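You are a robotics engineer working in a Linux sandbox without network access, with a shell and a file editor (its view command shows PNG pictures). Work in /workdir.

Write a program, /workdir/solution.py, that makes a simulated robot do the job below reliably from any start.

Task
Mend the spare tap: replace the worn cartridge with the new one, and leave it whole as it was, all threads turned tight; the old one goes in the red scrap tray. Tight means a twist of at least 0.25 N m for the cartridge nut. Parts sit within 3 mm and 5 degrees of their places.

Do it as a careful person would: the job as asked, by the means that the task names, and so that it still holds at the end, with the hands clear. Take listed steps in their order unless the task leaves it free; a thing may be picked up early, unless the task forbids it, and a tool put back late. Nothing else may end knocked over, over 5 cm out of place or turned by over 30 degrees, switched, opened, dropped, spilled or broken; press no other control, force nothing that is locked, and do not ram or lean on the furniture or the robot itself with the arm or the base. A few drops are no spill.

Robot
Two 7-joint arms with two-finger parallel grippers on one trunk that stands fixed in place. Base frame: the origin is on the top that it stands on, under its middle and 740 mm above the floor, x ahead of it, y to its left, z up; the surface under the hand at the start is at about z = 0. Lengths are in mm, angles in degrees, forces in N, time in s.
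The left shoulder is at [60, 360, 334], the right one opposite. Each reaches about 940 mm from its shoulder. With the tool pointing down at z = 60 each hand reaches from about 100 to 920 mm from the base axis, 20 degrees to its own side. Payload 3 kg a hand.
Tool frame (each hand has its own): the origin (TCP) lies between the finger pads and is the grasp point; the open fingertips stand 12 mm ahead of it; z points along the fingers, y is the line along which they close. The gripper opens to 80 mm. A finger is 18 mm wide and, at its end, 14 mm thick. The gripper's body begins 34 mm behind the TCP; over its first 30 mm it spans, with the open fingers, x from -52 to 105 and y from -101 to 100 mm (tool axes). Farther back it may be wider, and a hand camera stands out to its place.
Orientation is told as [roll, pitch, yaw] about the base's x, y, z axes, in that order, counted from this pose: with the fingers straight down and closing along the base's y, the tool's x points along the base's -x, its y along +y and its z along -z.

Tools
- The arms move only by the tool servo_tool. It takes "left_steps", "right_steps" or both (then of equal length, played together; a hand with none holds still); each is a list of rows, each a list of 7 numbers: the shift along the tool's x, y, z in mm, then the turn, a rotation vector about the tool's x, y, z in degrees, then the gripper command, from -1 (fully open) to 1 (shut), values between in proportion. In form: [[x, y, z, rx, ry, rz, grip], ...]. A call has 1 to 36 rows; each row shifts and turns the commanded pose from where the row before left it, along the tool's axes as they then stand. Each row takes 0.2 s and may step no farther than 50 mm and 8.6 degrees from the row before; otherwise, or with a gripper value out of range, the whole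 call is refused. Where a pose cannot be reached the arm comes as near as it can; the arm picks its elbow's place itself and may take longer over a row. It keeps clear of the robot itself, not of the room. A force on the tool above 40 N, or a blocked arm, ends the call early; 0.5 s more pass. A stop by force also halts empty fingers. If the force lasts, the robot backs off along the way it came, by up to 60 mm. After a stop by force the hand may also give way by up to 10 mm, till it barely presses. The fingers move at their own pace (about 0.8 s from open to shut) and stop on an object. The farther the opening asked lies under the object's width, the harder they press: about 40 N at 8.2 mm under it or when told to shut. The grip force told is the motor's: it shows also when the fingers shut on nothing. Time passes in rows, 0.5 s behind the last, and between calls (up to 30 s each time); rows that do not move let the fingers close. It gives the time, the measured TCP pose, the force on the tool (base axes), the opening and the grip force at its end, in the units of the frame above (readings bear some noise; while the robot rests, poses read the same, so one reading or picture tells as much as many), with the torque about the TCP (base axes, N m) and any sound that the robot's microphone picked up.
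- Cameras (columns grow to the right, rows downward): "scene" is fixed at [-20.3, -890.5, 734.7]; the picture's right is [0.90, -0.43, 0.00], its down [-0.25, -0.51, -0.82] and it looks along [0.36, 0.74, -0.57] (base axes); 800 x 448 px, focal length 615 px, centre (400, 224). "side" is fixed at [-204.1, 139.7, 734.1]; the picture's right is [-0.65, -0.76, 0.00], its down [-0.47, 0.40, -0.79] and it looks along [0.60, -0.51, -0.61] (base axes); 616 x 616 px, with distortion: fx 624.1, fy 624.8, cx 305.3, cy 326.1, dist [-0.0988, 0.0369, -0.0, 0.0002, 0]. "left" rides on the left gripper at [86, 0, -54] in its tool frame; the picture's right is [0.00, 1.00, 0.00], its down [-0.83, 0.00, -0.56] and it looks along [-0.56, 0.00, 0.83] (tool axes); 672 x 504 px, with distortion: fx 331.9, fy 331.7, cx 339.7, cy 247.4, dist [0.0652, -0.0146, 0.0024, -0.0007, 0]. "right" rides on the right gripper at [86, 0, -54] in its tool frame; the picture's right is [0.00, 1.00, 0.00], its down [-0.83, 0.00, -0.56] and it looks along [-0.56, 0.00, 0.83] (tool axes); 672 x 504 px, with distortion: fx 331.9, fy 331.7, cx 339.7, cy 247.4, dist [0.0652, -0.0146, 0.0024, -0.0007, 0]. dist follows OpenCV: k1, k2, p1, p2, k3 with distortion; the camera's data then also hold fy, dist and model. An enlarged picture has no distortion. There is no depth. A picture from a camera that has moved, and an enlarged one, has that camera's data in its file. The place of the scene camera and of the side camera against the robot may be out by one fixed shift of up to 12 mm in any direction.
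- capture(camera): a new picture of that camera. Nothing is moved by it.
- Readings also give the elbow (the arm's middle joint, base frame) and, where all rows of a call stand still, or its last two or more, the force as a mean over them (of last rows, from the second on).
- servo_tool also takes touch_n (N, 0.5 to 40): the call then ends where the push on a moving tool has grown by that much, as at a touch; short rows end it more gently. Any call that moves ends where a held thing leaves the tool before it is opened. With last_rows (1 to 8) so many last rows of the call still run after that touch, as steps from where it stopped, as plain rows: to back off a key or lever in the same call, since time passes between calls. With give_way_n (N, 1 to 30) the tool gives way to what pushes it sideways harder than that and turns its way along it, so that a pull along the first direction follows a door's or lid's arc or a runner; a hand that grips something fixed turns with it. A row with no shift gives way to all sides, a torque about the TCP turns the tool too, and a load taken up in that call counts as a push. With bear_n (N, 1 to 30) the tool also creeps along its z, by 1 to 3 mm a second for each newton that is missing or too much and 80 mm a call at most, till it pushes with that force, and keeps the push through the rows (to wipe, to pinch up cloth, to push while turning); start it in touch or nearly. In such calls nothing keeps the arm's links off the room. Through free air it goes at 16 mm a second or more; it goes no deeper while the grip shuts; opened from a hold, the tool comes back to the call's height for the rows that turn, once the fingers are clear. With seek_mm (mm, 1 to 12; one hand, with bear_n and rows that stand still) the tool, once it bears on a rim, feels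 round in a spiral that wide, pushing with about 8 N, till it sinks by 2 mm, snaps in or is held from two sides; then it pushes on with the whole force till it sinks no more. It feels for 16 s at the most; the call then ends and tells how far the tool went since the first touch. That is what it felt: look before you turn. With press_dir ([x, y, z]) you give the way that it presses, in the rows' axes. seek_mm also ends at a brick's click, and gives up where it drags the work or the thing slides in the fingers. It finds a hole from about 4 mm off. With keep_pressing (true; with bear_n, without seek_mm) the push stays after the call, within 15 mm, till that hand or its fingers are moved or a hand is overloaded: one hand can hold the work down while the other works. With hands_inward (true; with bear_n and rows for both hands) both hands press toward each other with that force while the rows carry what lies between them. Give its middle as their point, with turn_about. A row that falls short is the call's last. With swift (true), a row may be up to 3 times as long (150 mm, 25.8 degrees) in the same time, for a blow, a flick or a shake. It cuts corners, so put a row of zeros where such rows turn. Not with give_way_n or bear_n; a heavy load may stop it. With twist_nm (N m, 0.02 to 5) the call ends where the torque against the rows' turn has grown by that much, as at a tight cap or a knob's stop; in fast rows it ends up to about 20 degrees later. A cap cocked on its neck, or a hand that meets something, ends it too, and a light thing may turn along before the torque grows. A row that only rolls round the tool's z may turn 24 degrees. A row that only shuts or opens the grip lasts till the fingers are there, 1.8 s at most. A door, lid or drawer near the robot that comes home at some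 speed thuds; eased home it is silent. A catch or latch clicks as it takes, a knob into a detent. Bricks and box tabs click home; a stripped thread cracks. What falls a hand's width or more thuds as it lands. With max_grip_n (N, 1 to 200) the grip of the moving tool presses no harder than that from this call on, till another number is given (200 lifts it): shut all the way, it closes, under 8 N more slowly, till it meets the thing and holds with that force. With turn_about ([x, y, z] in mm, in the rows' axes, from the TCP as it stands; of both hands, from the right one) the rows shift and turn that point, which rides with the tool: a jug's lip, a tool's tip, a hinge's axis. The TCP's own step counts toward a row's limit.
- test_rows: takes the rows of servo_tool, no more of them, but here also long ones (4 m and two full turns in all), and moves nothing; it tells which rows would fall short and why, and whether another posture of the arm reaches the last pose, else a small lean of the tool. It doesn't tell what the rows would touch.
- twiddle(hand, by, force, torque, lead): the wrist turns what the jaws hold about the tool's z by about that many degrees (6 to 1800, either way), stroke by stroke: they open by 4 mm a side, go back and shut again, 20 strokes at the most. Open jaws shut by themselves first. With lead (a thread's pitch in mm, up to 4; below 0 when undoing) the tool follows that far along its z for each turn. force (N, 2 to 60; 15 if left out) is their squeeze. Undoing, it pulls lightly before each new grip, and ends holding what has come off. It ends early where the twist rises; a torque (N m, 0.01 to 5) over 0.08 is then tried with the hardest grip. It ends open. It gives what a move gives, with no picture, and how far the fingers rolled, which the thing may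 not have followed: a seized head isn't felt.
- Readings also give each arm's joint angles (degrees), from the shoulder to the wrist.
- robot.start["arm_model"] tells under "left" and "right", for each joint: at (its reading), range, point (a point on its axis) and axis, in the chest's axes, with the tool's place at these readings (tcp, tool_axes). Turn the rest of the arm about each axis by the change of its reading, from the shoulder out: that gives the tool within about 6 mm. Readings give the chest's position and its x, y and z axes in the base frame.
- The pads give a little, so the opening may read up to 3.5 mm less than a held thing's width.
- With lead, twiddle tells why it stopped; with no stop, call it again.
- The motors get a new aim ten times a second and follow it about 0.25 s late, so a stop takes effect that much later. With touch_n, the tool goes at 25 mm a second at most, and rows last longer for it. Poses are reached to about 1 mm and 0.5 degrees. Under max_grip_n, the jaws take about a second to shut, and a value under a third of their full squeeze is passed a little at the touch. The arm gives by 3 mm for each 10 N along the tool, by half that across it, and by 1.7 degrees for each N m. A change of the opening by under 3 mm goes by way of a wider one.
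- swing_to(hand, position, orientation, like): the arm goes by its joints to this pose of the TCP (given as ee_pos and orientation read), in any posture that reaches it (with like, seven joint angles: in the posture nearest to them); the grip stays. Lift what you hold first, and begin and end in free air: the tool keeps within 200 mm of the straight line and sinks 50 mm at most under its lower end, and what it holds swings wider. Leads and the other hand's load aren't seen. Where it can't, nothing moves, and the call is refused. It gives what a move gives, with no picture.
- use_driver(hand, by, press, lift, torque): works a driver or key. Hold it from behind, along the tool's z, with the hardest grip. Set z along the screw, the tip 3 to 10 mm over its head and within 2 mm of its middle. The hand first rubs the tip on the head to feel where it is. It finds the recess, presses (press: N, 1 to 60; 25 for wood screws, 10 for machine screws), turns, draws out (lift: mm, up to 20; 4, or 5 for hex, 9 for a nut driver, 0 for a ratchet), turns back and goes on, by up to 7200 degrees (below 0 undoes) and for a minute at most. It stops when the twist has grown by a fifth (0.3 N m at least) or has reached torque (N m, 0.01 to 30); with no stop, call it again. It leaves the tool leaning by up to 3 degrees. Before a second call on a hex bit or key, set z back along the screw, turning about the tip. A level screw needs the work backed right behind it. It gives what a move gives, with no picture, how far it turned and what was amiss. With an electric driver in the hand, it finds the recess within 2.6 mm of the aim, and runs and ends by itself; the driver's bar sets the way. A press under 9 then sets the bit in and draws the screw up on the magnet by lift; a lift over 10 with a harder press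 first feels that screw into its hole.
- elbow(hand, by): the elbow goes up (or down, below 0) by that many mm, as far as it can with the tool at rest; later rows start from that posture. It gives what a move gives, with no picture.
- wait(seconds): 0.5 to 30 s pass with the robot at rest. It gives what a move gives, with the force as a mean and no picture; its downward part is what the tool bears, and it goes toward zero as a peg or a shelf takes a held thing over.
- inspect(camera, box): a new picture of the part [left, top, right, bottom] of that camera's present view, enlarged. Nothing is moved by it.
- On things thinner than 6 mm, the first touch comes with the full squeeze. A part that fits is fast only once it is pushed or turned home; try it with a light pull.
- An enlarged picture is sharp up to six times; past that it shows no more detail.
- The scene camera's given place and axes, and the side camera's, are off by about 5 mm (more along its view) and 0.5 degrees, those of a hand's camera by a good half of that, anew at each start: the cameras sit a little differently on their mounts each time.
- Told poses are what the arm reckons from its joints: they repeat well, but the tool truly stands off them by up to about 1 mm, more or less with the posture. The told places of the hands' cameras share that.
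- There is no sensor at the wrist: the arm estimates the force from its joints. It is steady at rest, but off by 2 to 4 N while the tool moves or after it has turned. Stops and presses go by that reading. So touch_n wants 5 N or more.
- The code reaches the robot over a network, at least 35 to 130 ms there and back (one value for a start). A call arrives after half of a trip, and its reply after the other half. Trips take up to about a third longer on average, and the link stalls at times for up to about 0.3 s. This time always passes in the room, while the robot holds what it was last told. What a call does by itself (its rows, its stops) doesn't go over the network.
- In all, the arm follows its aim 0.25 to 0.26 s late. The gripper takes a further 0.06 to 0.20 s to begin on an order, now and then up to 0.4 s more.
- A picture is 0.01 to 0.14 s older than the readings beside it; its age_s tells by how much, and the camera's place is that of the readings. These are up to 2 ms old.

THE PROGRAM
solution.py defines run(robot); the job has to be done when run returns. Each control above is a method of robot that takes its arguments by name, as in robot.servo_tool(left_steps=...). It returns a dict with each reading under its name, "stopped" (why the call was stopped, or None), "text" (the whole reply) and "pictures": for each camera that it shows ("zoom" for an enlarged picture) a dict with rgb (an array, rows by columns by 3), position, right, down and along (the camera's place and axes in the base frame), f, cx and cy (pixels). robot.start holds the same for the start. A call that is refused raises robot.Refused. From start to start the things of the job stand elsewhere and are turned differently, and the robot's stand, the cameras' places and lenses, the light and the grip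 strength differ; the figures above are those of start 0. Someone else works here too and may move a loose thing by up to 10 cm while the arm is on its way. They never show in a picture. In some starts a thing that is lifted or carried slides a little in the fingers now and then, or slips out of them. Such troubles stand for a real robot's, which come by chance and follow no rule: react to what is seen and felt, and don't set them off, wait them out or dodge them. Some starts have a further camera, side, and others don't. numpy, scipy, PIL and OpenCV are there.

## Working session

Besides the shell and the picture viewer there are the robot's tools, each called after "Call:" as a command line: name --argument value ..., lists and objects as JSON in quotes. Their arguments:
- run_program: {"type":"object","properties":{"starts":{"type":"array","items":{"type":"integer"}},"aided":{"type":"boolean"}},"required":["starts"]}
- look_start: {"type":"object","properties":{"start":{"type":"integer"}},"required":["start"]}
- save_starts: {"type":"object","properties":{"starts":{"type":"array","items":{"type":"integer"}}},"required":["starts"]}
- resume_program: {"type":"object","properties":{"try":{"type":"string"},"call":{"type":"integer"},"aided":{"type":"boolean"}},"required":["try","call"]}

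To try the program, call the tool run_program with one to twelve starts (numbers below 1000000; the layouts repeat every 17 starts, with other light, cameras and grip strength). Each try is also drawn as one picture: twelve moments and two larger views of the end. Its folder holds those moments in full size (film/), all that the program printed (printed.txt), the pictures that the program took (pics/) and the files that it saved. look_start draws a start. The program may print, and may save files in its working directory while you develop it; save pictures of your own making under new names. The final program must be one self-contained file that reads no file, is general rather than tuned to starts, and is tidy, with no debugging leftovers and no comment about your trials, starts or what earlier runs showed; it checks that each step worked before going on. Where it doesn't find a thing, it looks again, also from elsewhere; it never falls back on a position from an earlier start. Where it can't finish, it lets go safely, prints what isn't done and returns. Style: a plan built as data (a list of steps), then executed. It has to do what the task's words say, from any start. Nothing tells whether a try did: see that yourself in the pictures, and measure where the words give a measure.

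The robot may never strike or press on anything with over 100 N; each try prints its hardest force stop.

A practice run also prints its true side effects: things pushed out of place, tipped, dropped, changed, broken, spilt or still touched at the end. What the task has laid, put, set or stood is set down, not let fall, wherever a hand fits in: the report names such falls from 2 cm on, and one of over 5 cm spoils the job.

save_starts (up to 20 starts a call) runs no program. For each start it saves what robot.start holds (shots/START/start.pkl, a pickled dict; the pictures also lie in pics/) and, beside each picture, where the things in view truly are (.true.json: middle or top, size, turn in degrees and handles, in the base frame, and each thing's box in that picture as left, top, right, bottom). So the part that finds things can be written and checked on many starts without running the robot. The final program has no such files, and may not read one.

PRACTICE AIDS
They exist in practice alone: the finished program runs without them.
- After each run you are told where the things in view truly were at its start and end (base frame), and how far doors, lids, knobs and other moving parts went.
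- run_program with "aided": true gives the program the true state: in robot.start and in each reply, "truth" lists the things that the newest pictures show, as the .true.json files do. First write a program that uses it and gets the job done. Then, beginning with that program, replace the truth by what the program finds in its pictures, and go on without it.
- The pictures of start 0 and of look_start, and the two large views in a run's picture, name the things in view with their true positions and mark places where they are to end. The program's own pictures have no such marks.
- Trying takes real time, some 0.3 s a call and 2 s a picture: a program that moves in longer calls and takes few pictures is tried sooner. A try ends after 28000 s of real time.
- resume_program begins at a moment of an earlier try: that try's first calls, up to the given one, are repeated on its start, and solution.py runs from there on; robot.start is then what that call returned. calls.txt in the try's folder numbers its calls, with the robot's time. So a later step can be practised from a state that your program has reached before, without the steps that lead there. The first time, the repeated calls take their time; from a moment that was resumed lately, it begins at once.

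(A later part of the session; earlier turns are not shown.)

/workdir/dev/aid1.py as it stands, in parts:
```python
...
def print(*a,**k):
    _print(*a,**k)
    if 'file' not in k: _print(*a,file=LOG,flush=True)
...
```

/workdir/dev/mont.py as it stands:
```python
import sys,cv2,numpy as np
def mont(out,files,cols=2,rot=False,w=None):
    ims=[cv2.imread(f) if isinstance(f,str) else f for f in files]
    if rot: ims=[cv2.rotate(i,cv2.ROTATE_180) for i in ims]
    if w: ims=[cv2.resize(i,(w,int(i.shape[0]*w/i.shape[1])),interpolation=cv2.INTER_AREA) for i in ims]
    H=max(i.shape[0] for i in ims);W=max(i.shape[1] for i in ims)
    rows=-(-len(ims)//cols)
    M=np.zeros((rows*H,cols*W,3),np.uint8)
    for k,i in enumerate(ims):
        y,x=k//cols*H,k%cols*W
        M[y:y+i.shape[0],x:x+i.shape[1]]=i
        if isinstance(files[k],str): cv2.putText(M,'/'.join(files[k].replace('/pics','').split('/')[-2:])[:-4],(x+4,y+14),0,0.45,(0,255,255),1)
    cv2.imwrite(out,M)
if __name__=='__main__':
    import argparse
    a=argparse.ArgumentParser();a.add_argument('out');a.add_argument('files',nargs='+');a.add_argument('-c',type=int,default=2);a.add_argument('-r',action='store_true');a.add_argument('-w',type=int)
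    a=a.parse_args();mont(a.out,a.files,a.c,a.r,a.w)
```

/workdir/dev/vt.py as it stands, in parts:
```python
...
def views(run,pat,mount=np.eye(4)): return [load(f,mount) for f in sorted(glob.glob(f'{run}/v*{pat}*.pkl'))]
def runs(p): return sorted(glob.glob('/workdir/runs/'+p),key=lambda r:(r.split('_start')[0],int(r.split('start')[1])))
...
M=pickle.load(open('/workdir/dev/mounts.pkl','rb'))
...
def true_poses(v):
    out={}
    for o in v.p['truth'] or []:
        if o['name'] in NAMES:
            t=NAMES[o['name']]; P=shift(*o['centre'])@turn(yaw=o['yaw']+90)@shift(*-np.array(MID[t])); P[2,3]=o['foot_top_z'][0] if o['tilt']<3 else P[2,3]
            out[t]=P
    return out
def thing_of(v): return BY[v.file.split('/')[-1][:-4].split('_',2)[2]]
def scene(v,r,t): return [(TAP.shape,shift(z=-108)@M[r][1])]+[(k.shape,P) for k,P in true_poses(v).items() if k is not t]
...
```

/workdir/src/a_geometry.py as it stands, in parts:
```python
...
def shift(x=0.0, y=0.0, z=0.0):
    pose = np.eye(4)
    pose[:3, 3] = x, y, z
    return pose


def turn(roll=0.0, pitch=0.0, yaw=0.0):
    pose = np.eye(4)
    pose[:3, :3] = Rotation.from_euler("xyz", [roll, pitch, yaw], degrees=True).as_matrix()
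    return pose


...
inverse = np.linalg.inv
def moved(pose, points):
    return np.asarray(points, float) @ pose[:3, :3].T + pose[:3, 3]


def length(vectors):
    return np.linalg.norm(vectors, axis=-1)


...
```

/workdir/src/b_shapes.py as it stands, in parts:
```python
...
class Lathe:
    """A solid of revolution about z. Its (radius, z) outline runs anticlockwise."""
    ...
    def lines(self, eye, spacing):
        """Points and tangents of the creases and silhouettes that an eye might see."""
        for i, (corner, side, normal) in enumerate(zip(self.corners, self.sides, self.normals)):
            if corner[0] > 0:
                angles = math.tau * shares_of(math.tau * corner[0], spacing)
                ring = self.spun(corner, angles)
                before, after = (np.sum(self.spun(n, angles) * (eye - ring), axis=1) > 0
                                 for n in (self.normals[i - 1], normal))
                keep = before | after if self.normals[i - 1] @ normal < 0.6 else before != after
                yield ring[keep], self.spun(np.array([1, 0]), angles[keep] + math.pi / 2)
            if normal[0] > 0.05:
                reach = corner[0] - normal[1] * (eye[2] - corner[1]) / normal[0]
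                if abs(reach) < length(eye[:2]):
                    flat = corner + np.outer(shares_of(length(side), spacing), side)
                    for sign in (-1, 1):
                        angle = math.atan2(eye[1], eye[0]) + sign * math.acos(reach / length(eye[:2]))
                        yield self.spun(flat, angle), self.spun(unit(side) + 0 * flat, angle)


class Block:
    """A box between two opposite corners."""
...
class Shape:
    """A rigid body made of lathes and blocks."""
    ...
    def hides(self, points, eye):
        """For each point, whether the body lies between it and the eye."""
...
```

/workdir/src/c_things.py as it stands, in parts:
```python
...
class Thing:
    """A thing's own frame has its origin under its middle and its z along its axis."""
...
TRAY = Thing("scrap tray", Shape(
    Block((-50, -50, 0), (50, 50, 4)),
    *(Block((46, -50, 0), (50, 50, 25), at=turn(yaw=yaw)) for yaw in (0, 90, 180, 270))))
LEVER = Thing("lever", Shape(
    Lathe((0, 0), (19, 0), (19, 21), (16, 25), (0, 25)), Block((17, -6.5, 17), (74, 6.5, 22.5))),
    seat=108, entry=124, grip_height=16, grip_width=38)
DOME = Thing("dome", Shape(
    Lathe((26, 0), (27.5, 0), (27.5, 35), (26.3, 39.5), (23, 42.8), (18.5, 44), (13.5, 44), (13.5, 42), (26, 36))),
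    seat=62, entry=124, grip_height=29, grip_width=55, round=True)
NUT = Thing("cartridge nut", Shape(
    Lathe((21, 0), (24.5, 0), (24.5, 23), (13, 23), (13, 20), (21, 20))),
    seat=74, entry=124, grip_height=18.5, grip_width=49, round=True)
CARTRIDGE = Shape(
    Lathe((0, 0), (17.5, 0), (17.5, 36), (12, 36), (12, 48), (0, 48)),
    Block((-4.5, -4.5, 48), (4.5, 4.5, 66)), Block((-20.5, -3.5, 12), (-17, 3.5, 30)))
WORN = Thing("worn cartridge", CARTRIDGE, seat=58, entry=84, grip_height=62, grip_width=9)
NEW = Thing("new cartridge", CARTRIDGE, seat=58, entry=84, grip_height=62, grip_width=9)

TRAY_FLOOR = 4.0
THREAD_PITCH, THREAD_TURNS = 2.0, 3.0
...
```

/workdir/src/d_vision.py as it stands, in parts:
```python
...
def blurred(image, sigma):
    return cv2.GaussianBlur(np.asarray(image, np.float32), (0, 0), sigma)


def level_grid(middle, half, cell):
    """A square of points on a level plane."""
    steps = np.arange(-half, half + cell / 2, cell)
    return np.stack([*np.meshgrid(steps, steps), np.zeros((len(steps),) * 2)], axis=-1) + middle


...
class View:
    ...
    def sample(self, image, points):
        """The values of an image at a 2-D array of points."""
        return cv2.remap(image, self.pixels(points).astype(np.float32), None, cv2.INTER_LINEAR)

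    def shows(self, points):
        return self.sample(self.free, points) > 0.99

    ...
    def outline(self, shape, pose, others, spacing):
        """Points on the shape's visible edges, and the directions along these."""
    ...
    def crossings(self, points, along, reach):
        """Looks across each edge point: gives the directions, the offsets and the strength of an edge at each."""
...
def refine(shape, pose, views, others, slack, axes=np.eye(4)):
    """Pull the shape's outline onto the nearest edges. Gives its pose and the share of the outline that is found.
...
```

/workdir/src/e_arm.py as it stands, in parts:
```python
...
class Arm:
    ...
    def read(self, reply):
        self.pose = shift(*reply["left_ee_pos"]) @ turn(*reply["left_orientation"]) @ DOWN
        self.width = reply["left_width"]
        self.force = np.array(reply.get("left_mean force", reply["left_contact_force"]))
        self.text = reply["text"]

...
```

View /workdir/my/o1.png

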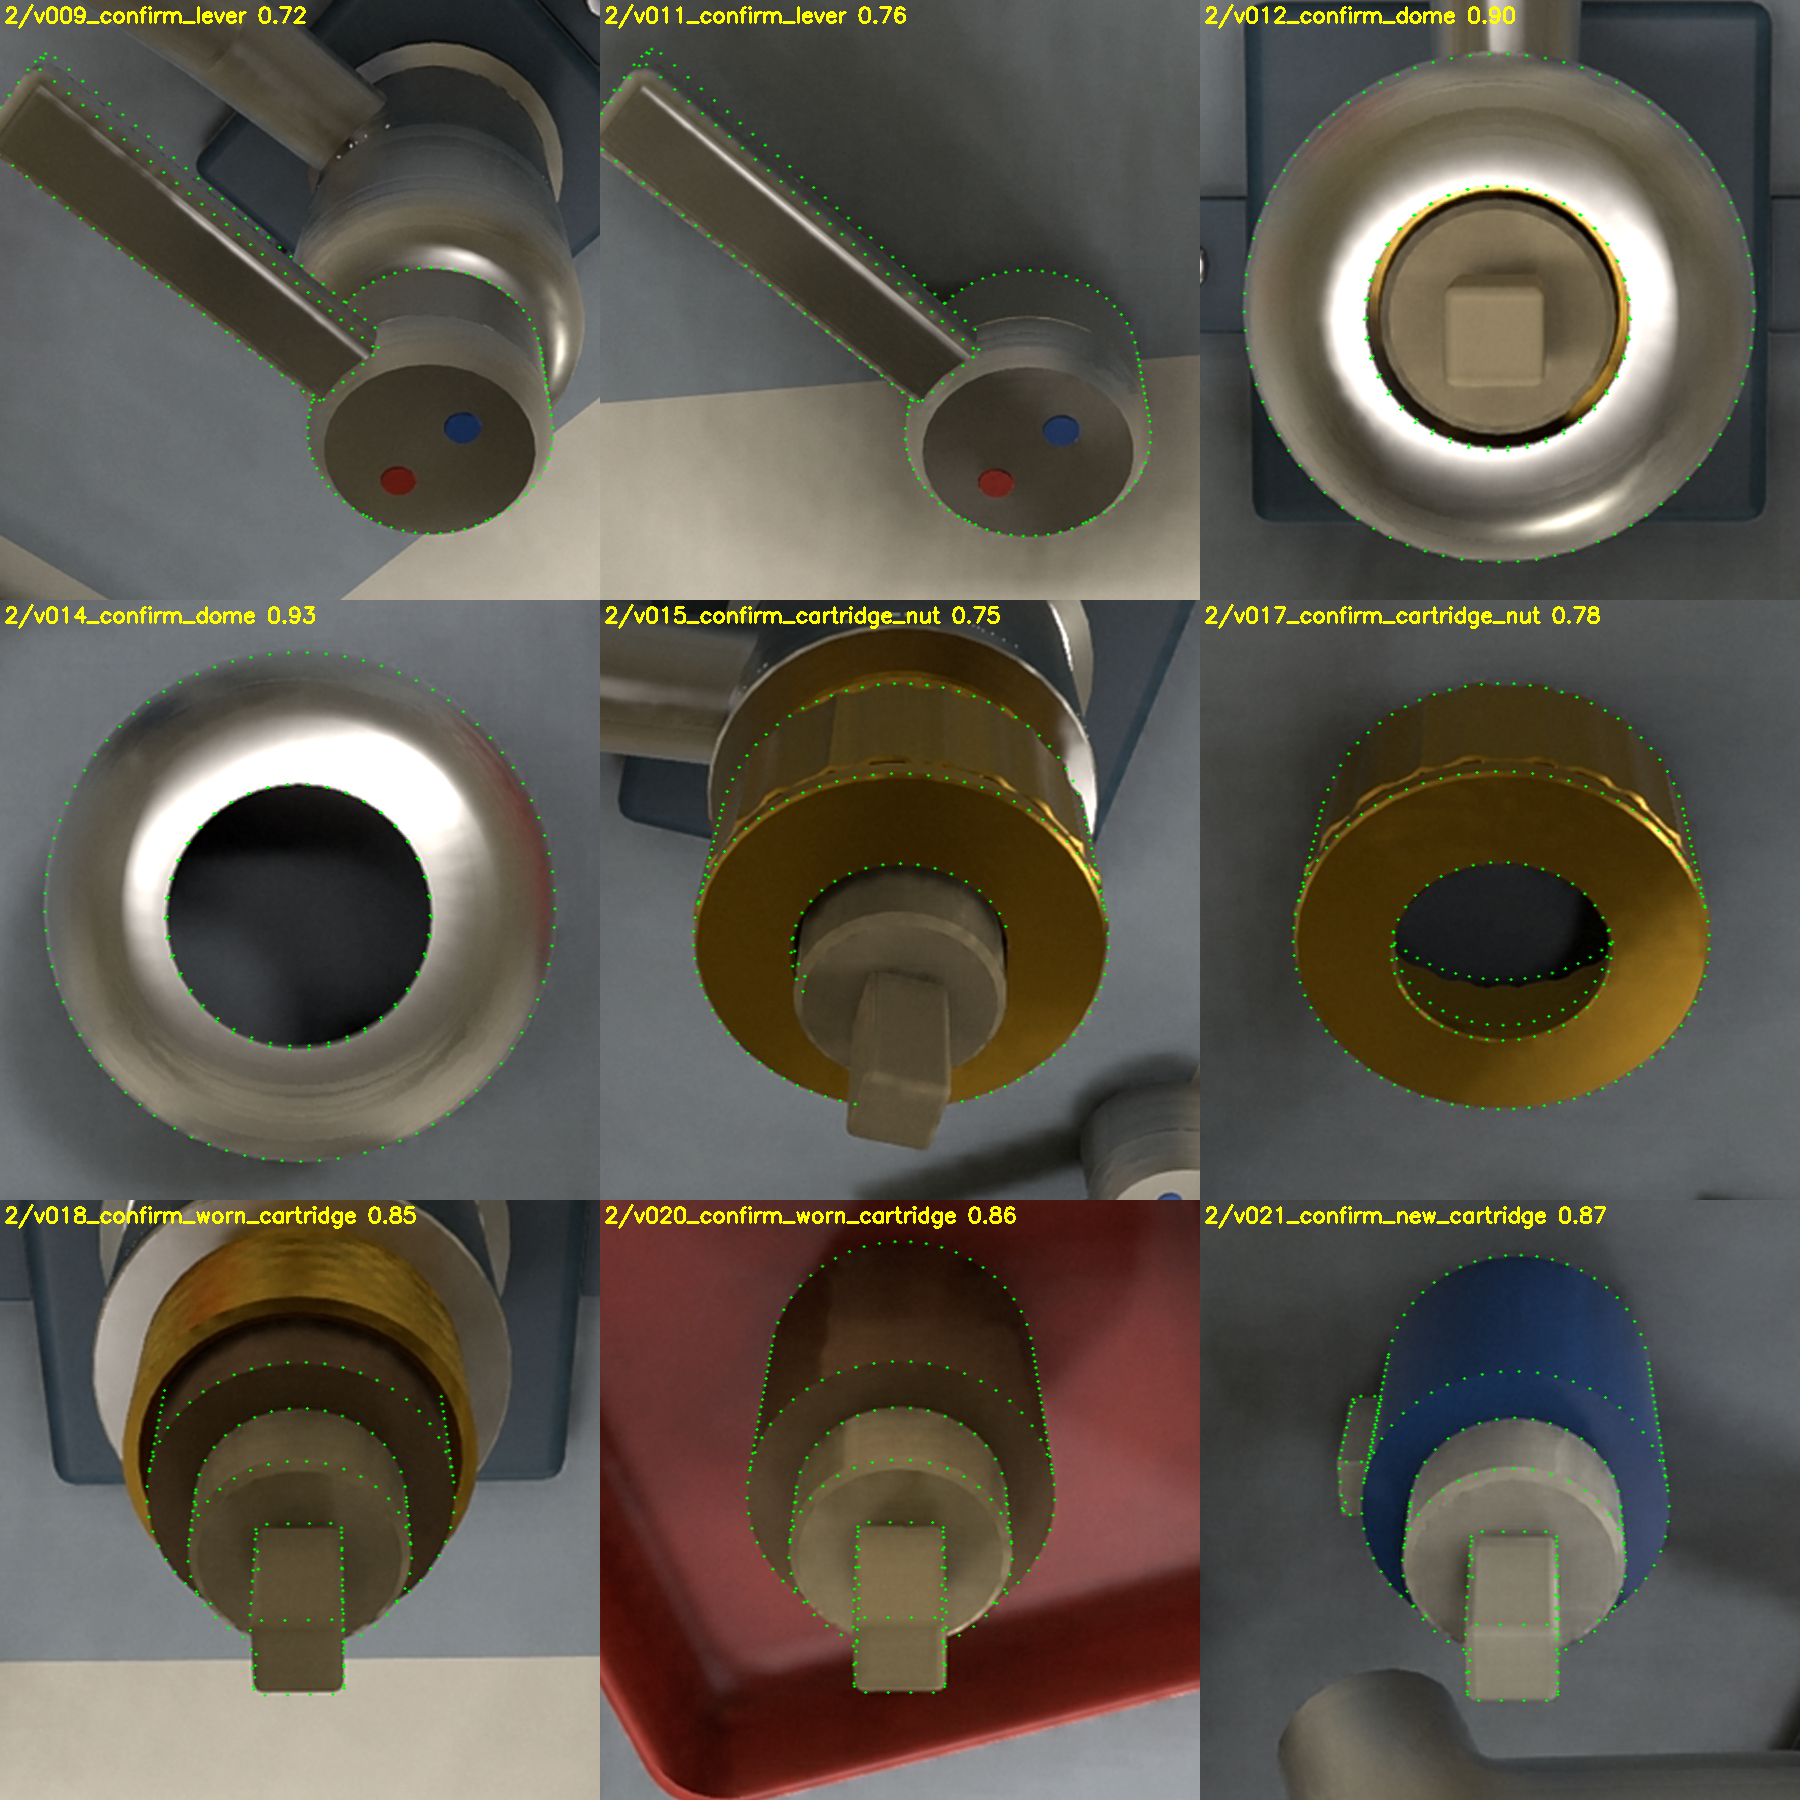

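View /workdir/my/o2.png

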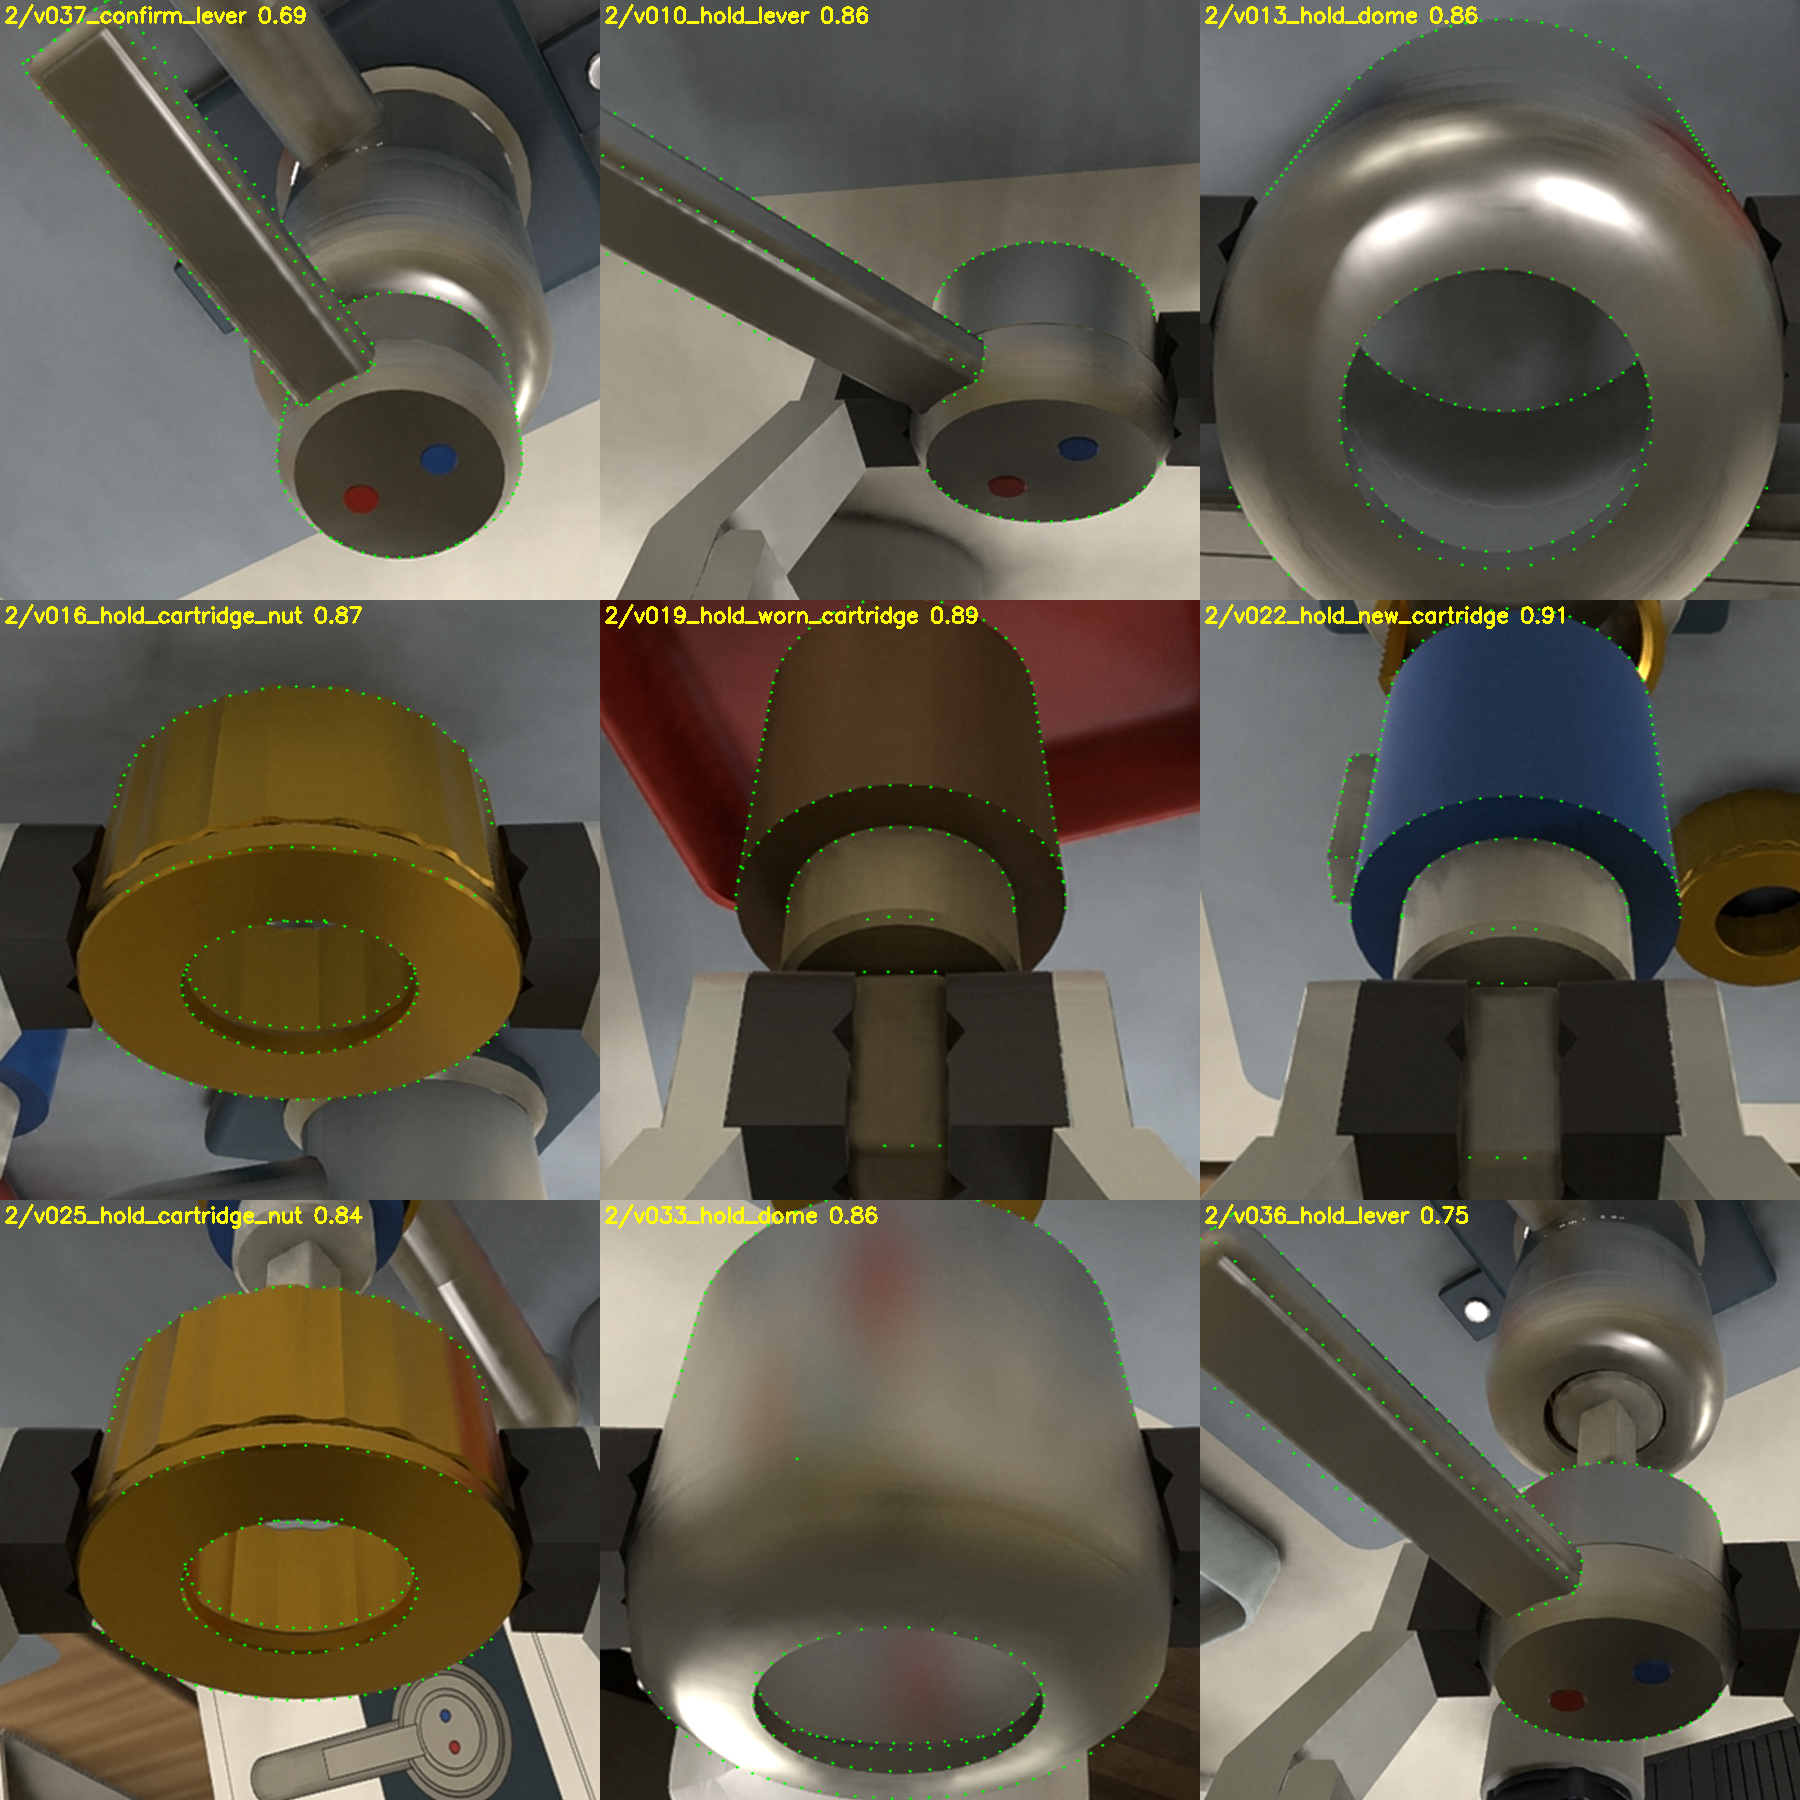

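```bash
cd /workdir && sed -i 's/self.normals\[i - 1\] @ normal < 0.6/self.normals[i - 1] @ normal < 0.78/' src/b_shapes.py && cat > dev/t5.py <<'E'
exec(open('/workdir/dev/vt.py').read())
which=sys.argv[1]
def lever(p): return Shape(Lathe((0,0),(p[0],0),(p[0],p[1]),(0,p[1])),Lathe((0,p[1]),(p[2],p[1]),(p[2],p[3]),(p[4],25),(0,25)),
    Block((17,-p[5],p[6]),(p[7],p[5],p[8]),at=turn(pitch=p[10])),*(Lathe((0,20),(p[9],20),(p[9],25.3),(0,25.3),at=shift(y=y)) for y in (7,-7)))
def nut(p): return Shape(Lathe((p[0],0),(p[1],0),(p[1],p[2]),(p[3],p[2]),(p[3],p[4]),(p[5],p[4]),(p[5],p[6]),(p[0],p[6])))
def dome(p): return Shape(Lathe((p[0],0),(p[1],0),(p[1],p[2]),(p[3],39.5),(23,p[4]),(18.5,p[7]),(p[5],p[7]),(p[5],p[6]),(22,41),(p[0],36)))
def cart(p): return Shape(Lathe((0,0),(p[0],0),(p[0],p[1]),(p[2],p[1]),(p[2],p[3]-1),(p[2]-1,p[3]),(0,p[3])),Block((-p[4],-p[4],p[3]),(p[4],p[4],p[5])),Block((-p[6],-p[7],p[8]),(-17,p[7],p[9])))
f,p,ts,pats=dict(lever=(lever,[19,13,19,21,16.2,6.5,17,73,22.5,2.75,0],[LEVER],['lever','calib']),nut=(nut,[22,24.5,20.3,23.8,23,13,20.5],[NUT],['nut']),
  dome=(dome,[26,27.5,35,26.3,42.8,13.5,42,44],[DOME],['dome']),cart=(cart,[17.5,36,12,48,4.4,66,20.4,3.5,12,30],[NEW,WORN],['worn_cartridge','new_cartridge']))[which]
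p=np.array(p,float); D=[]
for r in runs('018*'):
    m,l=M[r]
    for pat in pats:
        for v in views(r,pat,m)[:5 if pat!='calib' else 1]:
            if 'search' in v.file: continue
            t=ts[0] if pat=='calib' else thing_of(v); T=true_poses(v)
            if t in T:
                oth=scene(v,r,t); P,s=refine(f(p),T[t],[v],oth,(3,3,.3,.3,.3,5))
                v.noise; v.image=v.image; del v.p['rgb']
                if s>.55 and len(D)<45: D.append([v,T[t],P,oth])
print(len(D))
def score(p):
    sh=f(p); tot=[]
    for v,_,P,oth in D:
        pts,al=v.outline(sh,P,oth[:1] if which=='cart' else [],2.5); _,off,st=v.crossings(pts,al,1.0)
        tot.append((st*np.exp(-.5*(off/.3)**2)).max(1).mean())
    return np.mean(tot)
for it,step in enumerate((.6,.3,.3,.15,.15)):
    sh=f(p)
    for d in D: d[2]=refine(sh,d[1],[d[0]],d[3],(3,3,.05,.1,.1,5))[0]
    best=score(p)
    for i in range(len(p)):
        for sg in (1,-1):
            q=p.copy(); q[i]+=sg*step; s=score(q)
            if s>best+.001: p,best=q,s; break
    print(which,p,'%.3f'%best,np.mean([(d[2]-d[1])[:3,3] for d in D],0),np.std([(d[2]-d[1])[:3,3] for d in D],0),flush=True)
E
(python3 dev/t5.py lever; python3 dev/t5.py nut) > my/a.txt 2>&1 & (python3 dev/t5.py dome; python3 dev/t5.py cart) > my/b.txt 2>&1; wait; cat my/a.txt my/b.txt
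```

```text
45
lever [19.   13.6  19.   21.   16.2   6.5  17.   72.4  21.9   2.75  0.  ] 0.583 [-0.15  0.26 -0.04] [0.69 0.51 0.05]
lever [19.   13.9  19.   20.7  15.9   6.5  17.   72.4  21.6   2.75  0.  ] 0.618 [-0.18  0.27 -0.04] [0.71 0.52 0.05]
lever [19.   14.2  19.   20.7  15.9   6.5  17.   72.4  21.6   2.75  0.  ] 0.626 [-0.2   0.27 -0.01] [0.72 0.53 0.05]
lever [19.   14.35 18.85 20.7  15.9   6.5  17.   72.4  21.45  2.75  0.  ] 0.632 [-0.22  0.29 -0.01] [0.74 0.54 0.05]
lever [19.   14.5  18.85 20.7  15.9   6.5  17.   72.4  21.45  2.75  0.  ] 0.638 [-0.23  0.29 -0.  ] [0.75 0.55 0.05]
26
nut [22.  24.5 19.7 23.8 23.  13.  21.1] 0.643 [0.21 0.01 0.02] [0.83 0.76 0.04]
nut [22.  24.5 19.7 24.1 23.  12.7 21.1] 0.668 [ 0.22 -0.01  0.01] [0.84 0.76 0.04]
nut [22.  24.5 20.  24.1 23.  12.7 21.1] 0.675 [ 0.21 -0.01 -0.01] [0.84 0.77 0.04]
nut [22.   24.5  20.   23.95 23.   12.7  21.1 ] 0.682 [ 0.2  -0.   -0.01] [0.84 0.76 0.04]
nut [22.   24.5  20.   23.95 23.   12.7  21.1 ] 0.683 [ 0.2  -0.    0.01] [0.83 0.76 0.04]
29
dome [26.  27.5 35.  26.3 42.8 13.5 42.  44. ] 0.676 [-0.01  0.13  0.01] [0.61 0.43 0.04]
dome [26.  27.5 35.3 26.3 42.8 13.5 42.  44.3] 0.683 [-0.01  0.13  0.01] [0.61 0.43 0.04]
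dome [26.  27.5 35.3 26.3 42.8 13.5 42.  44.3] 0.683 [ 0.01  0.13 -0.  ] [0.62 0.43 0.04]
dome [26.   27.65 35.15 26.3  42.8  13.35 42.15 44.3 ] 0.711 [ 0.01  0.13 -0.  ] [0.62 0.43 0.04]
dome [26.   27.65 35.   26.3  42.8  13.35 42.3  44.3 ] 0.724 [-0.05  0.12 -0.01] [0.61 0.44 0.04]
30
cart [17.5 36.  12.  48.   4.4 65.4 20.4  3.5 12.  30. ] 0.719 [ 0.04  0.17 -0.01] [0.63 0.59 0.02]
cart [17.5 35.7 12.  48.   4.4 65.4 20.4  3.8 12.  30. ] 0.740 [ 0.05  0.16 -0.  ] [0.62 0.59 0.02]
cart [17.5 35.7 12.  48.   4.4 65.4 20.4  3.8 12.  30. ] 0.748 [ 0.06  0.1  -0.  ] [0.63 0.6  0.01]
cart [17.5  35.55 12.   47.85  4.55 65.4  20.4   3.8  12.   30.  ] 0.752 [ 0.06  0.1  -0.  ] [0.63 0.6  0.01]
cart [17.5  35.55 12.15 47.85  4.55 65.25 20.4   3.8  12.   30.  ] 0.760 [ 0.06  0.07 -0.  ] [0.63 0.61 0.01]
```

```bash
cd /workdir && python3 - <<'E'
s=open('src/c_things.py').read()
a=s.index('LEVER = Thing'); b=s.index('WORN = Thing')
s=s[:a]+'''LEVER = Thing("lever", Shape(
    Lathe((0, 0), (19, 0), (19, 14.7), (0, 14.7)), Lathe((0, 14.7), (19, 14.7), (18.8, 20.7), (16, 25), (0, 25)),
    Block((17, -6.5, 16.7), (72.4, 6.5, 21.6)),
    *(Lathe((0, 20), (2.75, 20), (2.75, 25.3), (0, 25.3), at=shift(y=y)) for y in (7, -7))),
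    seat=108, entry=124, grip_height=16, grip_width=38)
DOME = Thing("dome", Shape(
    Lathe((26, 0), (27.65, 0), (27.65, 35), (26.3, 39.5), (23, 42.8), (18.5, 44.3), (13.4, 44.3), (13.4, 42.3),
          (18, 42.3), (22, 41), (25, 38), (26, 35))),
    seat=62, entry=124, grip_height=31, grip_width=55, round=True)
NUT = Thing("cartridge nut", Shape(
    Lathe((22, 0), (24.5, 0), (24.5, 20), (24, 23), (12.7, 23), (12.7, 21), (22, 21))),
    seat=74, entry=124, grip_height=18.5, grip_width=49, round=True)
CARTRIDGE = Shape(
    Lathe((0, 0), (17.5, 0), (17.5, 35.7), (12.1, 35.7), (12.1, 47), (11, 48), (0, 48)),
    Block((-4.5, -4.5, 48), (4.5, 4.5, 65.5)), Block((-20.4, -3.8, 12), (-17, 3.8, 30)))
'''+s[b:]
open('src/c_things.py','w').write(s)
E
cat > dev/t6.py <<'E'
exec(open('/workdir/dev/vt.py').read())
def chroma(x): return np.stack([x[...,0]-x[...,1],x[...,2]-x[...,1]],-1)
for r in runs('018*'):
    m,l=M[r]; out={}
    V=views(r,'survey',m)[:2]+views(r,'confirm',m)
    cast=np.median(chroma(V[0].image).reshape(-1,2),0)
    for v in V:
        T=true_poses(v)
        for t in ([thing_of(v)] if 'confirm' in v.file else [TRAY,NEW,DOME]):
            if t not in T: continue
            pts=t.shape.cloud
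            if t.shape is CARTRIDGE: pts=pts[(pts[:,2]<36)&(length(pts[:,:2])>14)&(pts[:,0]>-15)]
            pts=moved(T[t],pts); ok=v.shows(pts[None])[0]
            for b,at in [(t.shape,T[t])]+scene(v,r,t): ok[ok]=~b.hides(moved(inverse(at),pts[ok]),moved(inverse(at),v.eye))
            if ok.sum()>20: out.setdefault(t.name[:4],[]).append(np.median(chroma(v.sample(v.image,pts[ok][None])[0]),0))
    print(r[-7:],V[0].image.shape[:2],'cast',cast,' '.join('%s %s..%s'%(k,np.min(x,0),np.max(x,0)) for k,x in out.items() if k!='leve'))
E
python3 dev/t6.py; grep -h -o "heard[^']*" runs/018*/log.txt | sort | uniq -c; sed -n '/put the new/,/screw the/p' runs/018_start2/log.txt | cut -c1-230; sed -n '/press the dome/,$p' runs/018_start7/log.txt | cut -c1-250
```

```text
_start0 (506, 672) cast [ 0.02 -0.03] scra [ 0.66 -0.06]..[ 0.72 -0.05] new  [-0.25  0.27]..[-0.15  0.4 ] dome [ 0.01 -0.04]..[0.03 0.01] cart [ 0.21 -0.81]..[ 0.23 -0.61] worn [ 0.21 -0.3 ]..[ 0.3  -0.27]
_start2 (506, 672) cast [ 0.04 -0.08] scra [ 0.71 -0.1 ]..[ 0.74 -0.09] new  [-0.22  0.09]..[-0.02  0.3 ] dome [-0.   -0.09]..[ 0.04 -0.04] cart [ 0.21 -0.87]..[ 0.24 -0.61] worn [ 0.24 -0.36]..[ 0.36 -0.35]
_start3 (506, 672) cast [-0.01 -0.04] scra [ 0.65 -0.06]..[ 0.67 -0.06] new  [-0.19  0.22]..[-0.14  0.31] dome [-0.01 -0.02]..[-0.01 -0.02]
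_start4 (506, 672) cast [ 0.   -0.05] scra [ 0.54 -0.06]..[ 0.65 -0.04] new  [-0.28  0.3 ]..[-0.2   0.39] dome [-0.01 -0.01]..[-0.01 -0.01]
_start5 (506, 672) cast [ 0.03 -0.08] scra [ 0.61 -0.09]..[ 0.7  -0.05] new  [-0.2  0.1]..[-0.02  0.33] dome [-0.  -0.1]..[ 0.04 -0.05] cart [ 0.21 -0.97]..[ 0.27 -0.69] worn [ 0.22 -0.35]..[ 0.3 -0.3]
_start7 (506, 672) cast [ 0.02 -0.11] scra [ 0.71 -0.13]..[ 0.74 -0.12] new  [-0.17  0.09]..[-0.05  0.21] dome [ 0.01 -0.13]..[ 0.04 -0.06] cart [ 0.22 -1.05]..[ 0.28 -0.68] worn [ 0.21 -0.37]..[ 0.31 -0.27]
_start9 (506, 672) cast [ 0.02 -0.08] scra [ 0.65 -0.1 ]..[ 0.69 -0.09] new  [-0.1   0.14]..[-0.07  0.16] dome [-0.   -0.09]..[ 0.03 -0.04]
start10 (506, 672) cast [ 0.02 -0.08] scra [ 0.63 -0.1 ]..[ 0.68 -0.09] new  [-0.13  0.14]..[-0.09  0.22] dome [ 0.01 -0.16]..[ 0.05 -0.05] cart [ 0.2  -0.87]..[ 0.25 -0.65] worn [ 0.22 -0.33]..[ 0.27 -0.25]
start13 (506, 672) cast [ 0.04 -0.06] scra [ 0.57 -0.06]..[ 0.71 -0.04] new  [-0.11  0.21]..[-0.09  0.23] dome [ 0.03 -0.02]..[ 0.03 -0.01]
start14 (506, 672) cast [-0.08  0.  ] scra [ 0.57 -0.01]..[ 0.6  -0.01] new  [-0.33  0.37]..[-0.3   0.41] dome [-0.09 -0.01]..[-0.06  0.02]
start15 (506, 672) cast [ 0.03 -0.07] scra [ 0.73 -0.1 ]..[ 0.79 -0.09] new  [-0.1   0.18]..[-0.08  0.21] dome [ 0.02 -0.08]..[ 0.04 -0.03] cart [ 0.21 -0.63]..[ 0.21 -0.63]
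start16 (506, 672) cast [ 0.03 -0.09] scra [ 0.63 -0.11]..[ 0.65 -0.1 ] new  [-0.14  0.24]..[-0.13  0.24] dome [ 0.03 -0.05]..[ 0.03 -0.05]
     17 heard: pop
     11 heard: snap
put the new cartridge in
      . 18  [388.0, -227.5, 132.4, -0.1, -0.2, -251.9] lag [-0.6, -0.0, 0.4] F [0.0, 0.0, -1.0] w 80.0 ['clock: 211.1']
   confirm new cartridge [390.0, -227.0, 33.0] 108.0 0 diff [0. 0. 0.]
      . 1  [388.1, -227.4, 132.4, -0.1, -0.1, -251.9] lag [-0.5, 0.1, 0.4] F [-0.0, 0.0, -1.0] w 28.9 ['clock: 212.5']
      . 1  [388.1, -228.3, 107.5, -0.1, -0.2, -251.9] lag [-0.5, -0.8, 0.5] F [-0.0, 0.0, -2.0] w 28.9 ['clock: 213.3']
      . 12 {'touch_n': 9} [388.2, -227.6, 60.8, -0.1, -0.2, -251.9] lag [-0.4, -0.1, -1.2] F [-0.0, -1.0, 0.0] w 28.9 ['clock: 216.2']
      . 1  [388.5, -227.6, 61.0, -0.1, -0.1, -251.9] lag [-0.1, -0.1, -1.0] F [-0.0, -1.0, 1.0] w 8.2 ['clock: 217.4']
      . 4  [388.4, -228.5, 91.0, -0.0, -0.0, -251.9] lag [-0.2, -1.0, -1.0] F [-1.0, -4.0, -2.0] w 8.2 ['clock: 218.8']
      . 38  [285.6, -200.3, 160.2, -0.2, 0.0, -90.0] lag [0.5, -0.4, -0.8] F [1.0, -0.0, 1.0] w 8.2 ['clock: 227.8']
   hold new cartridge slid [-0.7  0.1  0.2] tilt 0
      . 2  [285.1, -199.6, 148.2, -0.2, 0.0, -90.0] lag [-0.0, 0.3, -0.8] F [1.0, -1.0, 0.0] w 8.2 ['clock: 228.8']
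      . 1  [285.2, -199.7, 148.3, -0.2, 0.0, -90.0] lag [0.1, 0.5, -0.7] F [1.0, -1.0, 0.0] w 8.2 ['clock: 229.6']
      . 9 {'touch_n': 10} [285.4, -199.8, 119.3, -0.2, 0.0, -90.0] lag [0.0, 0.0, 0.0] F [-1.0, 0.0, 1.0] w 8.2 ['clock: 232.1', 'stopped in row 9 (left hand): the force on the tool changed by as much']
      . 2 {'touch_n': 10} [285.3, -199.9, 119.3, -0.2, 0.0, -90.0] lag [0.0, 0.0, 0.0] F [0.0, 1.0, 1.0] w 8.2 ['clock: 233.4', 'stopped in row 2 (left hand): the force on the tool changed by as much']
      . 2  [285.3, -200.0, 119.2, -0.2, 0.1, -90.0] lag [0.0, -0.1, 3.9] F [-1.0, 4.0, 9.0] w 8.2 ['clock: 234.3']
      . 1  [285.3, -199.9, 119.3, -0.2, 0.0, -90.0] lag [0.0, 0.0, 1.0] F [-0.0, 2.0, 3.0] w 8.2 ['clock: 235.1']
      . 1  [285.1, -200.2, 118.0, -0.2, 0.0, -90.0] lag [-0.2, -0.3, -0.3] F [0.0, 1.0, 1.0] w 29.3 ['clock: 236.1']
      . 5  [285.2, -200.0, 187.8, -0.2, 0.0, -90.0] lag [-0.3, -0.1, -0.5] F [1.0, 0.0, -1.0] w 29.3 ['clock: 237.7']
      . 1  [285.4, -200.0, 187.7, -0.2, 0.0, -90.0] lag [-0.1, -0.1, -0.6] F [1.0, 0.0, -1.0] w 79.5 ['clock: 238.8']
   confirm new cartridge [283.0, -201.0, 91.0] -90.0 0 diff [-0.6 -1.1 -0.3]
screw the cartridge nut tight
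press the dome on
      . 19  [465.6, -150.5, 99.1, 0.0, 0.1, -14.9] lag [-0.4, 0.5, 0.1] F [2.0, 2.0, -1.0] w 79.9 ['clock: 295.4']
   confirm dome [466.0, -151.0, 22.0] -30.0 0 diff [0. 0. 0.]
      . 1  [465.5, -150.3, 98.8, 0.0, 0.1, -14.9] lag [-0.5, 0.7, -0.2] F [2.0, 1.0, 0.0] w 75.1 ['clock: 296.6']
      . 1  [465.9, -151.0, 73.5, 0.0, 0.1, -14.9] lag [-0.1, 0.0, -0.5] F [-1.0, 1.0, 3.0] w 75.1 ['clock: 297.4']
      . 12 {'touch_n': 9} [465.7, -150.1, 28.0, 0.1, 0.1, -14.9] lag [-0.3, 0.9, -1.0] F [1.0, 1.0, -1.0] w 75.1 ['clock: 300.4']
      . 1  [465.7, -150.0, 28.1, -0.0, 0.2, -14.9] lag [-0.3, 1.0, -0.9] F [2.0, 1.0, -1.0] w 55.1 ['clock: 302.0']
      . 4  [465.8, -150.3, 58.0, 0.0, 0.1, -14.9] lag [-0.2, 0.7, -1.0] F [4.0, 0.0, -1.0] w 55.1 ['clock: 303.4']
      . 38  [286.1, -300.0, 166.3, -0.1, 0.2, -165.1] lag [0.3, 0.7, -1.8] F [-3.0, -3.0, 0.0] w 55.1 ['clock: 312.4']
   hold dome slid [0.4 0.9 0.2] tilt 0
      . 2  [285.8, -299.9, 154.7, -0.0, 0.1, -165.1] lag [0.0, 0.8, -1.4] F [-2.0, -3.0, -1.0] w 55.1 ['clock: 313.5']
      . 1  [285.3, -301.5, 154.8, -0.1, 0.2, -165.1] lag [-0.4, 0.0, -1.3] F [-0.0, -4.0, -2.0] w 55.1 ['clock: 314.3']
      . 18 {'touch_n': 10} [285.5, -300.6, 123.5, -0.1, 0.1, -165.1] lag [0.0, 0.0, 0.0] F [-2.0, 2.0, 1.0] w 55.1 ['clock: 316.9', 'stopped in row 10 (left hand): the force on the tool changed by as muc']
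      . 10 {'touch_n': 10} [285.0, -300.7, 90.7, 0.0, 0.2, -165.0] lag [0.0, 0.0, 0.0] F [-4.0, 4.0, 2.0] w 55.1 ['clock: 319.7', 'heard: snap', 'stopped in row 10 (left hand): the force on the tool changed by as muc']
      . 2 {'touch_n': 10} [284.9, -300.6, 90.6, 0.0, 0.2, -165.0] lag [0.0, 0.0, 0.0] F [-3.0, 5.0, 1.0] w 55.1 ['clock: 320.8', 'stopped in row 2 (left hand): the force on the tool changed by as much']
      . 2  [284.9, -300.6, 90.6, -0.1, 0.2, -165.0] lag [0.0, 0.0, 4.0] F [-5.0, 11.0, 8.0] w 55.1 ['clock: 321.8']
      . 1  [284.9, -300.6, 90.6, -0.1, 0.2, -165.0] lag [0.0, 0.0, 1.0] F [-4.0, 9.0, 2.0] w 55.1 ['clock: 322.6']
      . 1  [284.8, -300.1, 90.3, 0.0, 0.2, -165.0] lag [-0.1, 0.5, 0.7] F [-0.0, 1.0, 0.0] w 75.1 ['clock: 324.9']
      . 5  [286.1, -301.7, 160.0, 0.0, 0.2, -165.0] lag [1.4, -1.0, 0.4] F [0.0, -1.0, -1.0] w 75.1 ['clock: 326.4']
      . 1  [286.0, -301.8, 159.9, 0.0, 0.2, -165.0] lag [1.3, -1.1, 0.3] F [-0.0, -1.0, -1.0] w 79.9 ['clock: 327.4']
   confirm dome [285.0, -300.0, 84.0] 180.0 0 diff [ 0.9 -0.2 -0.5]
press the lever on
      . 10  [211.0, -197.1, 86.1, 0.2, -0.1, -184.9] lag [1.1, -1.4, 0.1] F [2.0, 1.0, -1.0] w 79.9 ['clock: 331.1']
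   confirm lever [231.0, -178.0, 13.0] -50.0 0 diff [0. 0. 0.]
      . 1  [211.0, -197.0, 86.0, 0.2, -0.1, -184.9] lag [1.1, -1.3, 0.0] F [3.0, 0.0, -0.0] w 58.1 ['clock: 332.1']
      . 1  [211.6, -197.0, 61.0, 0.2, -0.1, -184.9] lag [1.7, -1.3, 0.0] F [1.0, 1.0, 2.0] w 58.1 ['clock: 332.9']
      . 12 {'touch_n': 9} [211.5, -197.3, 15.3, 0.2, -0.1, -184.9] lag [1.6, -1.6, -0.7] F [-2.0, -2.0, -3.0] w 58.1 ['clock: 335.9']
      . 1  [211.1, -197.4, 15.5, 0.2, 0.0, -184.9] lag [1.2, -1.7, -0.5] F [-2.0, -2.0, -3.0] w 37.7 ['clock: 337.1']
   grip force ['left_grasp_force: 28.3']
      . 4  [211.3, -196.8, 45.6, 0.2, -0.1, -184.9] lag [1.4, -1.1, -0.4] F [-1.0, 0.0, -4.0] w 37.7 ['clock: 338.5']
      . 15  [286.0, -303.1, 155.0, 0.5, 0.4, -224.7] lag [1.1, -1.0, -0.5] F [-0.0, 1.0, -3.0] w 37.7 ['clock: 342.2']
   hold lever slid [0.1 1.1 0.5] tilt 0
      . 2  [286.2, -302.9, 143.0, 0.5, 0.4, -224.6] lag [1.3, -0.8, -0.5] F [-1.0, -0.0, -4.0] w 37.7 ['clock: 343.3']
      . 1  [284.7, -302.4, 143.1, 0.5, 0.4, -224.6] lag [1.1, -1.2, -0.4] F [-1.0, -1.0, -2.0] w 37.7 ['clock: 344.1']
      . 6 {'touch_n': 10} [285.9, -302.1, 137.9, 0.3, 0.3, -224.6] lag [0.0, 0.0, 0.0] F [-0.0, 1.0, 0.0] w 37.7 ['clock: 345.5', 'stopped in row 4 (left hand): the force on the tool changed by as much']
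      . 5 {'touch_n': 10} [285.6, -300.9, 123.6, 0.3, -0.1, -225.0] lag [0.0, 0.0, 0.0] F [6.0, 2.0, -2.0] w 37.7 ['clock: 347.3', 'heard: snap', 'stopped in row 5 (left hand): the force on the tool changed by as much']
      . 2 {'touch_n': 10} [285.6, -300.9, 123.6, 0.3, -0.1, -225.0] lag [0.0, 0.0, 0.0] F [1.0, 1.0, 1.0] w 37.7 ['clock: 348.6', 'stopped in row 2 (left hand): the force on the tool changed by as much']
      . 2  [285.6, -300.9, 123.6, 0.3, -0.1, -225.0] lag [0.0, 0.0, 4.0] F [0.0, 5.0, 9.0] w 37.7 ['clock: 349.6']
      . 1  [285.6, -300.9, 123.6, 0.3, -0.1, -225.0] lag [0.0, 0.0, 1.0] F [1.0, 1.0, 3.0] w 37.7 ['clock: 350.3']
      . 1  [285.8, -301.1, 122.5, 0.3, -0.1, -225.0] lag [0.2, -0.2, -0.1] F [1.0, 1.0, 1.0] w 57.7 ['clock: 351.3']
      . 5  [286.2, -300.6, 193.4, 0.3, -0.0, -225.0] lag [0.3, 0.1, 0.8] F [-4.0, 3.0, -0.0] w 57.7 ['clock: 352.9']
      . 1  [286.0, -300.6, 193.1, 0.3, -0.1, -225.0] lag [0.1, 0.1, 0.5] F [-3.0, 3.0, -1.0] w 79.5 ['clock: 354.1']
   confirm lever [313.0, -301.0, 121.0] -93.0 0 diff [-0.2 -0.7 -0.1]
The tap is mended.
```

```bash
cd /workdir && cat > dev/t7.py <<'E'
exec(open('/workdir/dev/vt.py').read())
def relief(views):
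    eye=np.mean([v.eye for v in views],axis=0)
    rays=(level_grid((*eye[:2],0),440,2.0)-eye)/eye[2]
    details=[blurred(v.image.mean(axis=2),0.8)-blurred(v.image.mean(axis=2),3) for v in views]
    heights=np.arange(-40,300,4.0); agreement=[]
    for h in heights:
        pts=eye+rays*(eye[2]-h)
        vals=np.array([v.sample(d*v.free,pts) for v,d in zip(views,details)])
        cnt=np.sum([v.shows(pts) for v in views],axis=0)
        pairs=(vals.sum(0)**2-(vals**2).sum(0))/np.maximum(cnt-1,2)
        agreement.append(blurred(pairs,3)/(blurred((vals**2).sum(0),3)+0.02**2))
    agreement=np.array(agreement); h=heights[agreement.argmax(0)]; best=agreement.max(0)
    ok=(best>.7)&(best>agreement[abs(heights)<9].max(0)+.25)
    pts=(eye+rays*(eye[2]-h)[...,None])[ok]
    dense=cKDTree(pts).query_ball_point(pts,10,return_length=True)>25
    return pts[dense]
ims=[]
for r in [runs('018*')[i] for i in (0,1,5,11)]:
    m,l=M[r]; S=views(r,'survey',m); t0=time.time(); pts=relief(S); print(len(pts),time.time()-t0)
    g=level_grid((250,-150,0),440,1); im=S[0].sample(np.ascontiguousarray(S[0].p['rgb'][:,:,::-1]),g)
    col=cv2.applyColorMap(np.clip((pts[:,2]+40)*.8,0,255).astype(np.uint8)[None],cv2.COLORMAP_JET)[0]
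    for p,c in zip(pts,col): cv2.circle(im,(int(p[0]+190),int(p[1]+590)),1,c.tolist(),-1)
    ims.append(im[::-1].copy())
mont('my/o1.png',ims,2,w=800)
E
python3 dev/t7.py
```

```text
21273 3.715691328048706
20535 3.8262414932250977
19267 3.682119846343994
30902 3.639315605163574
```

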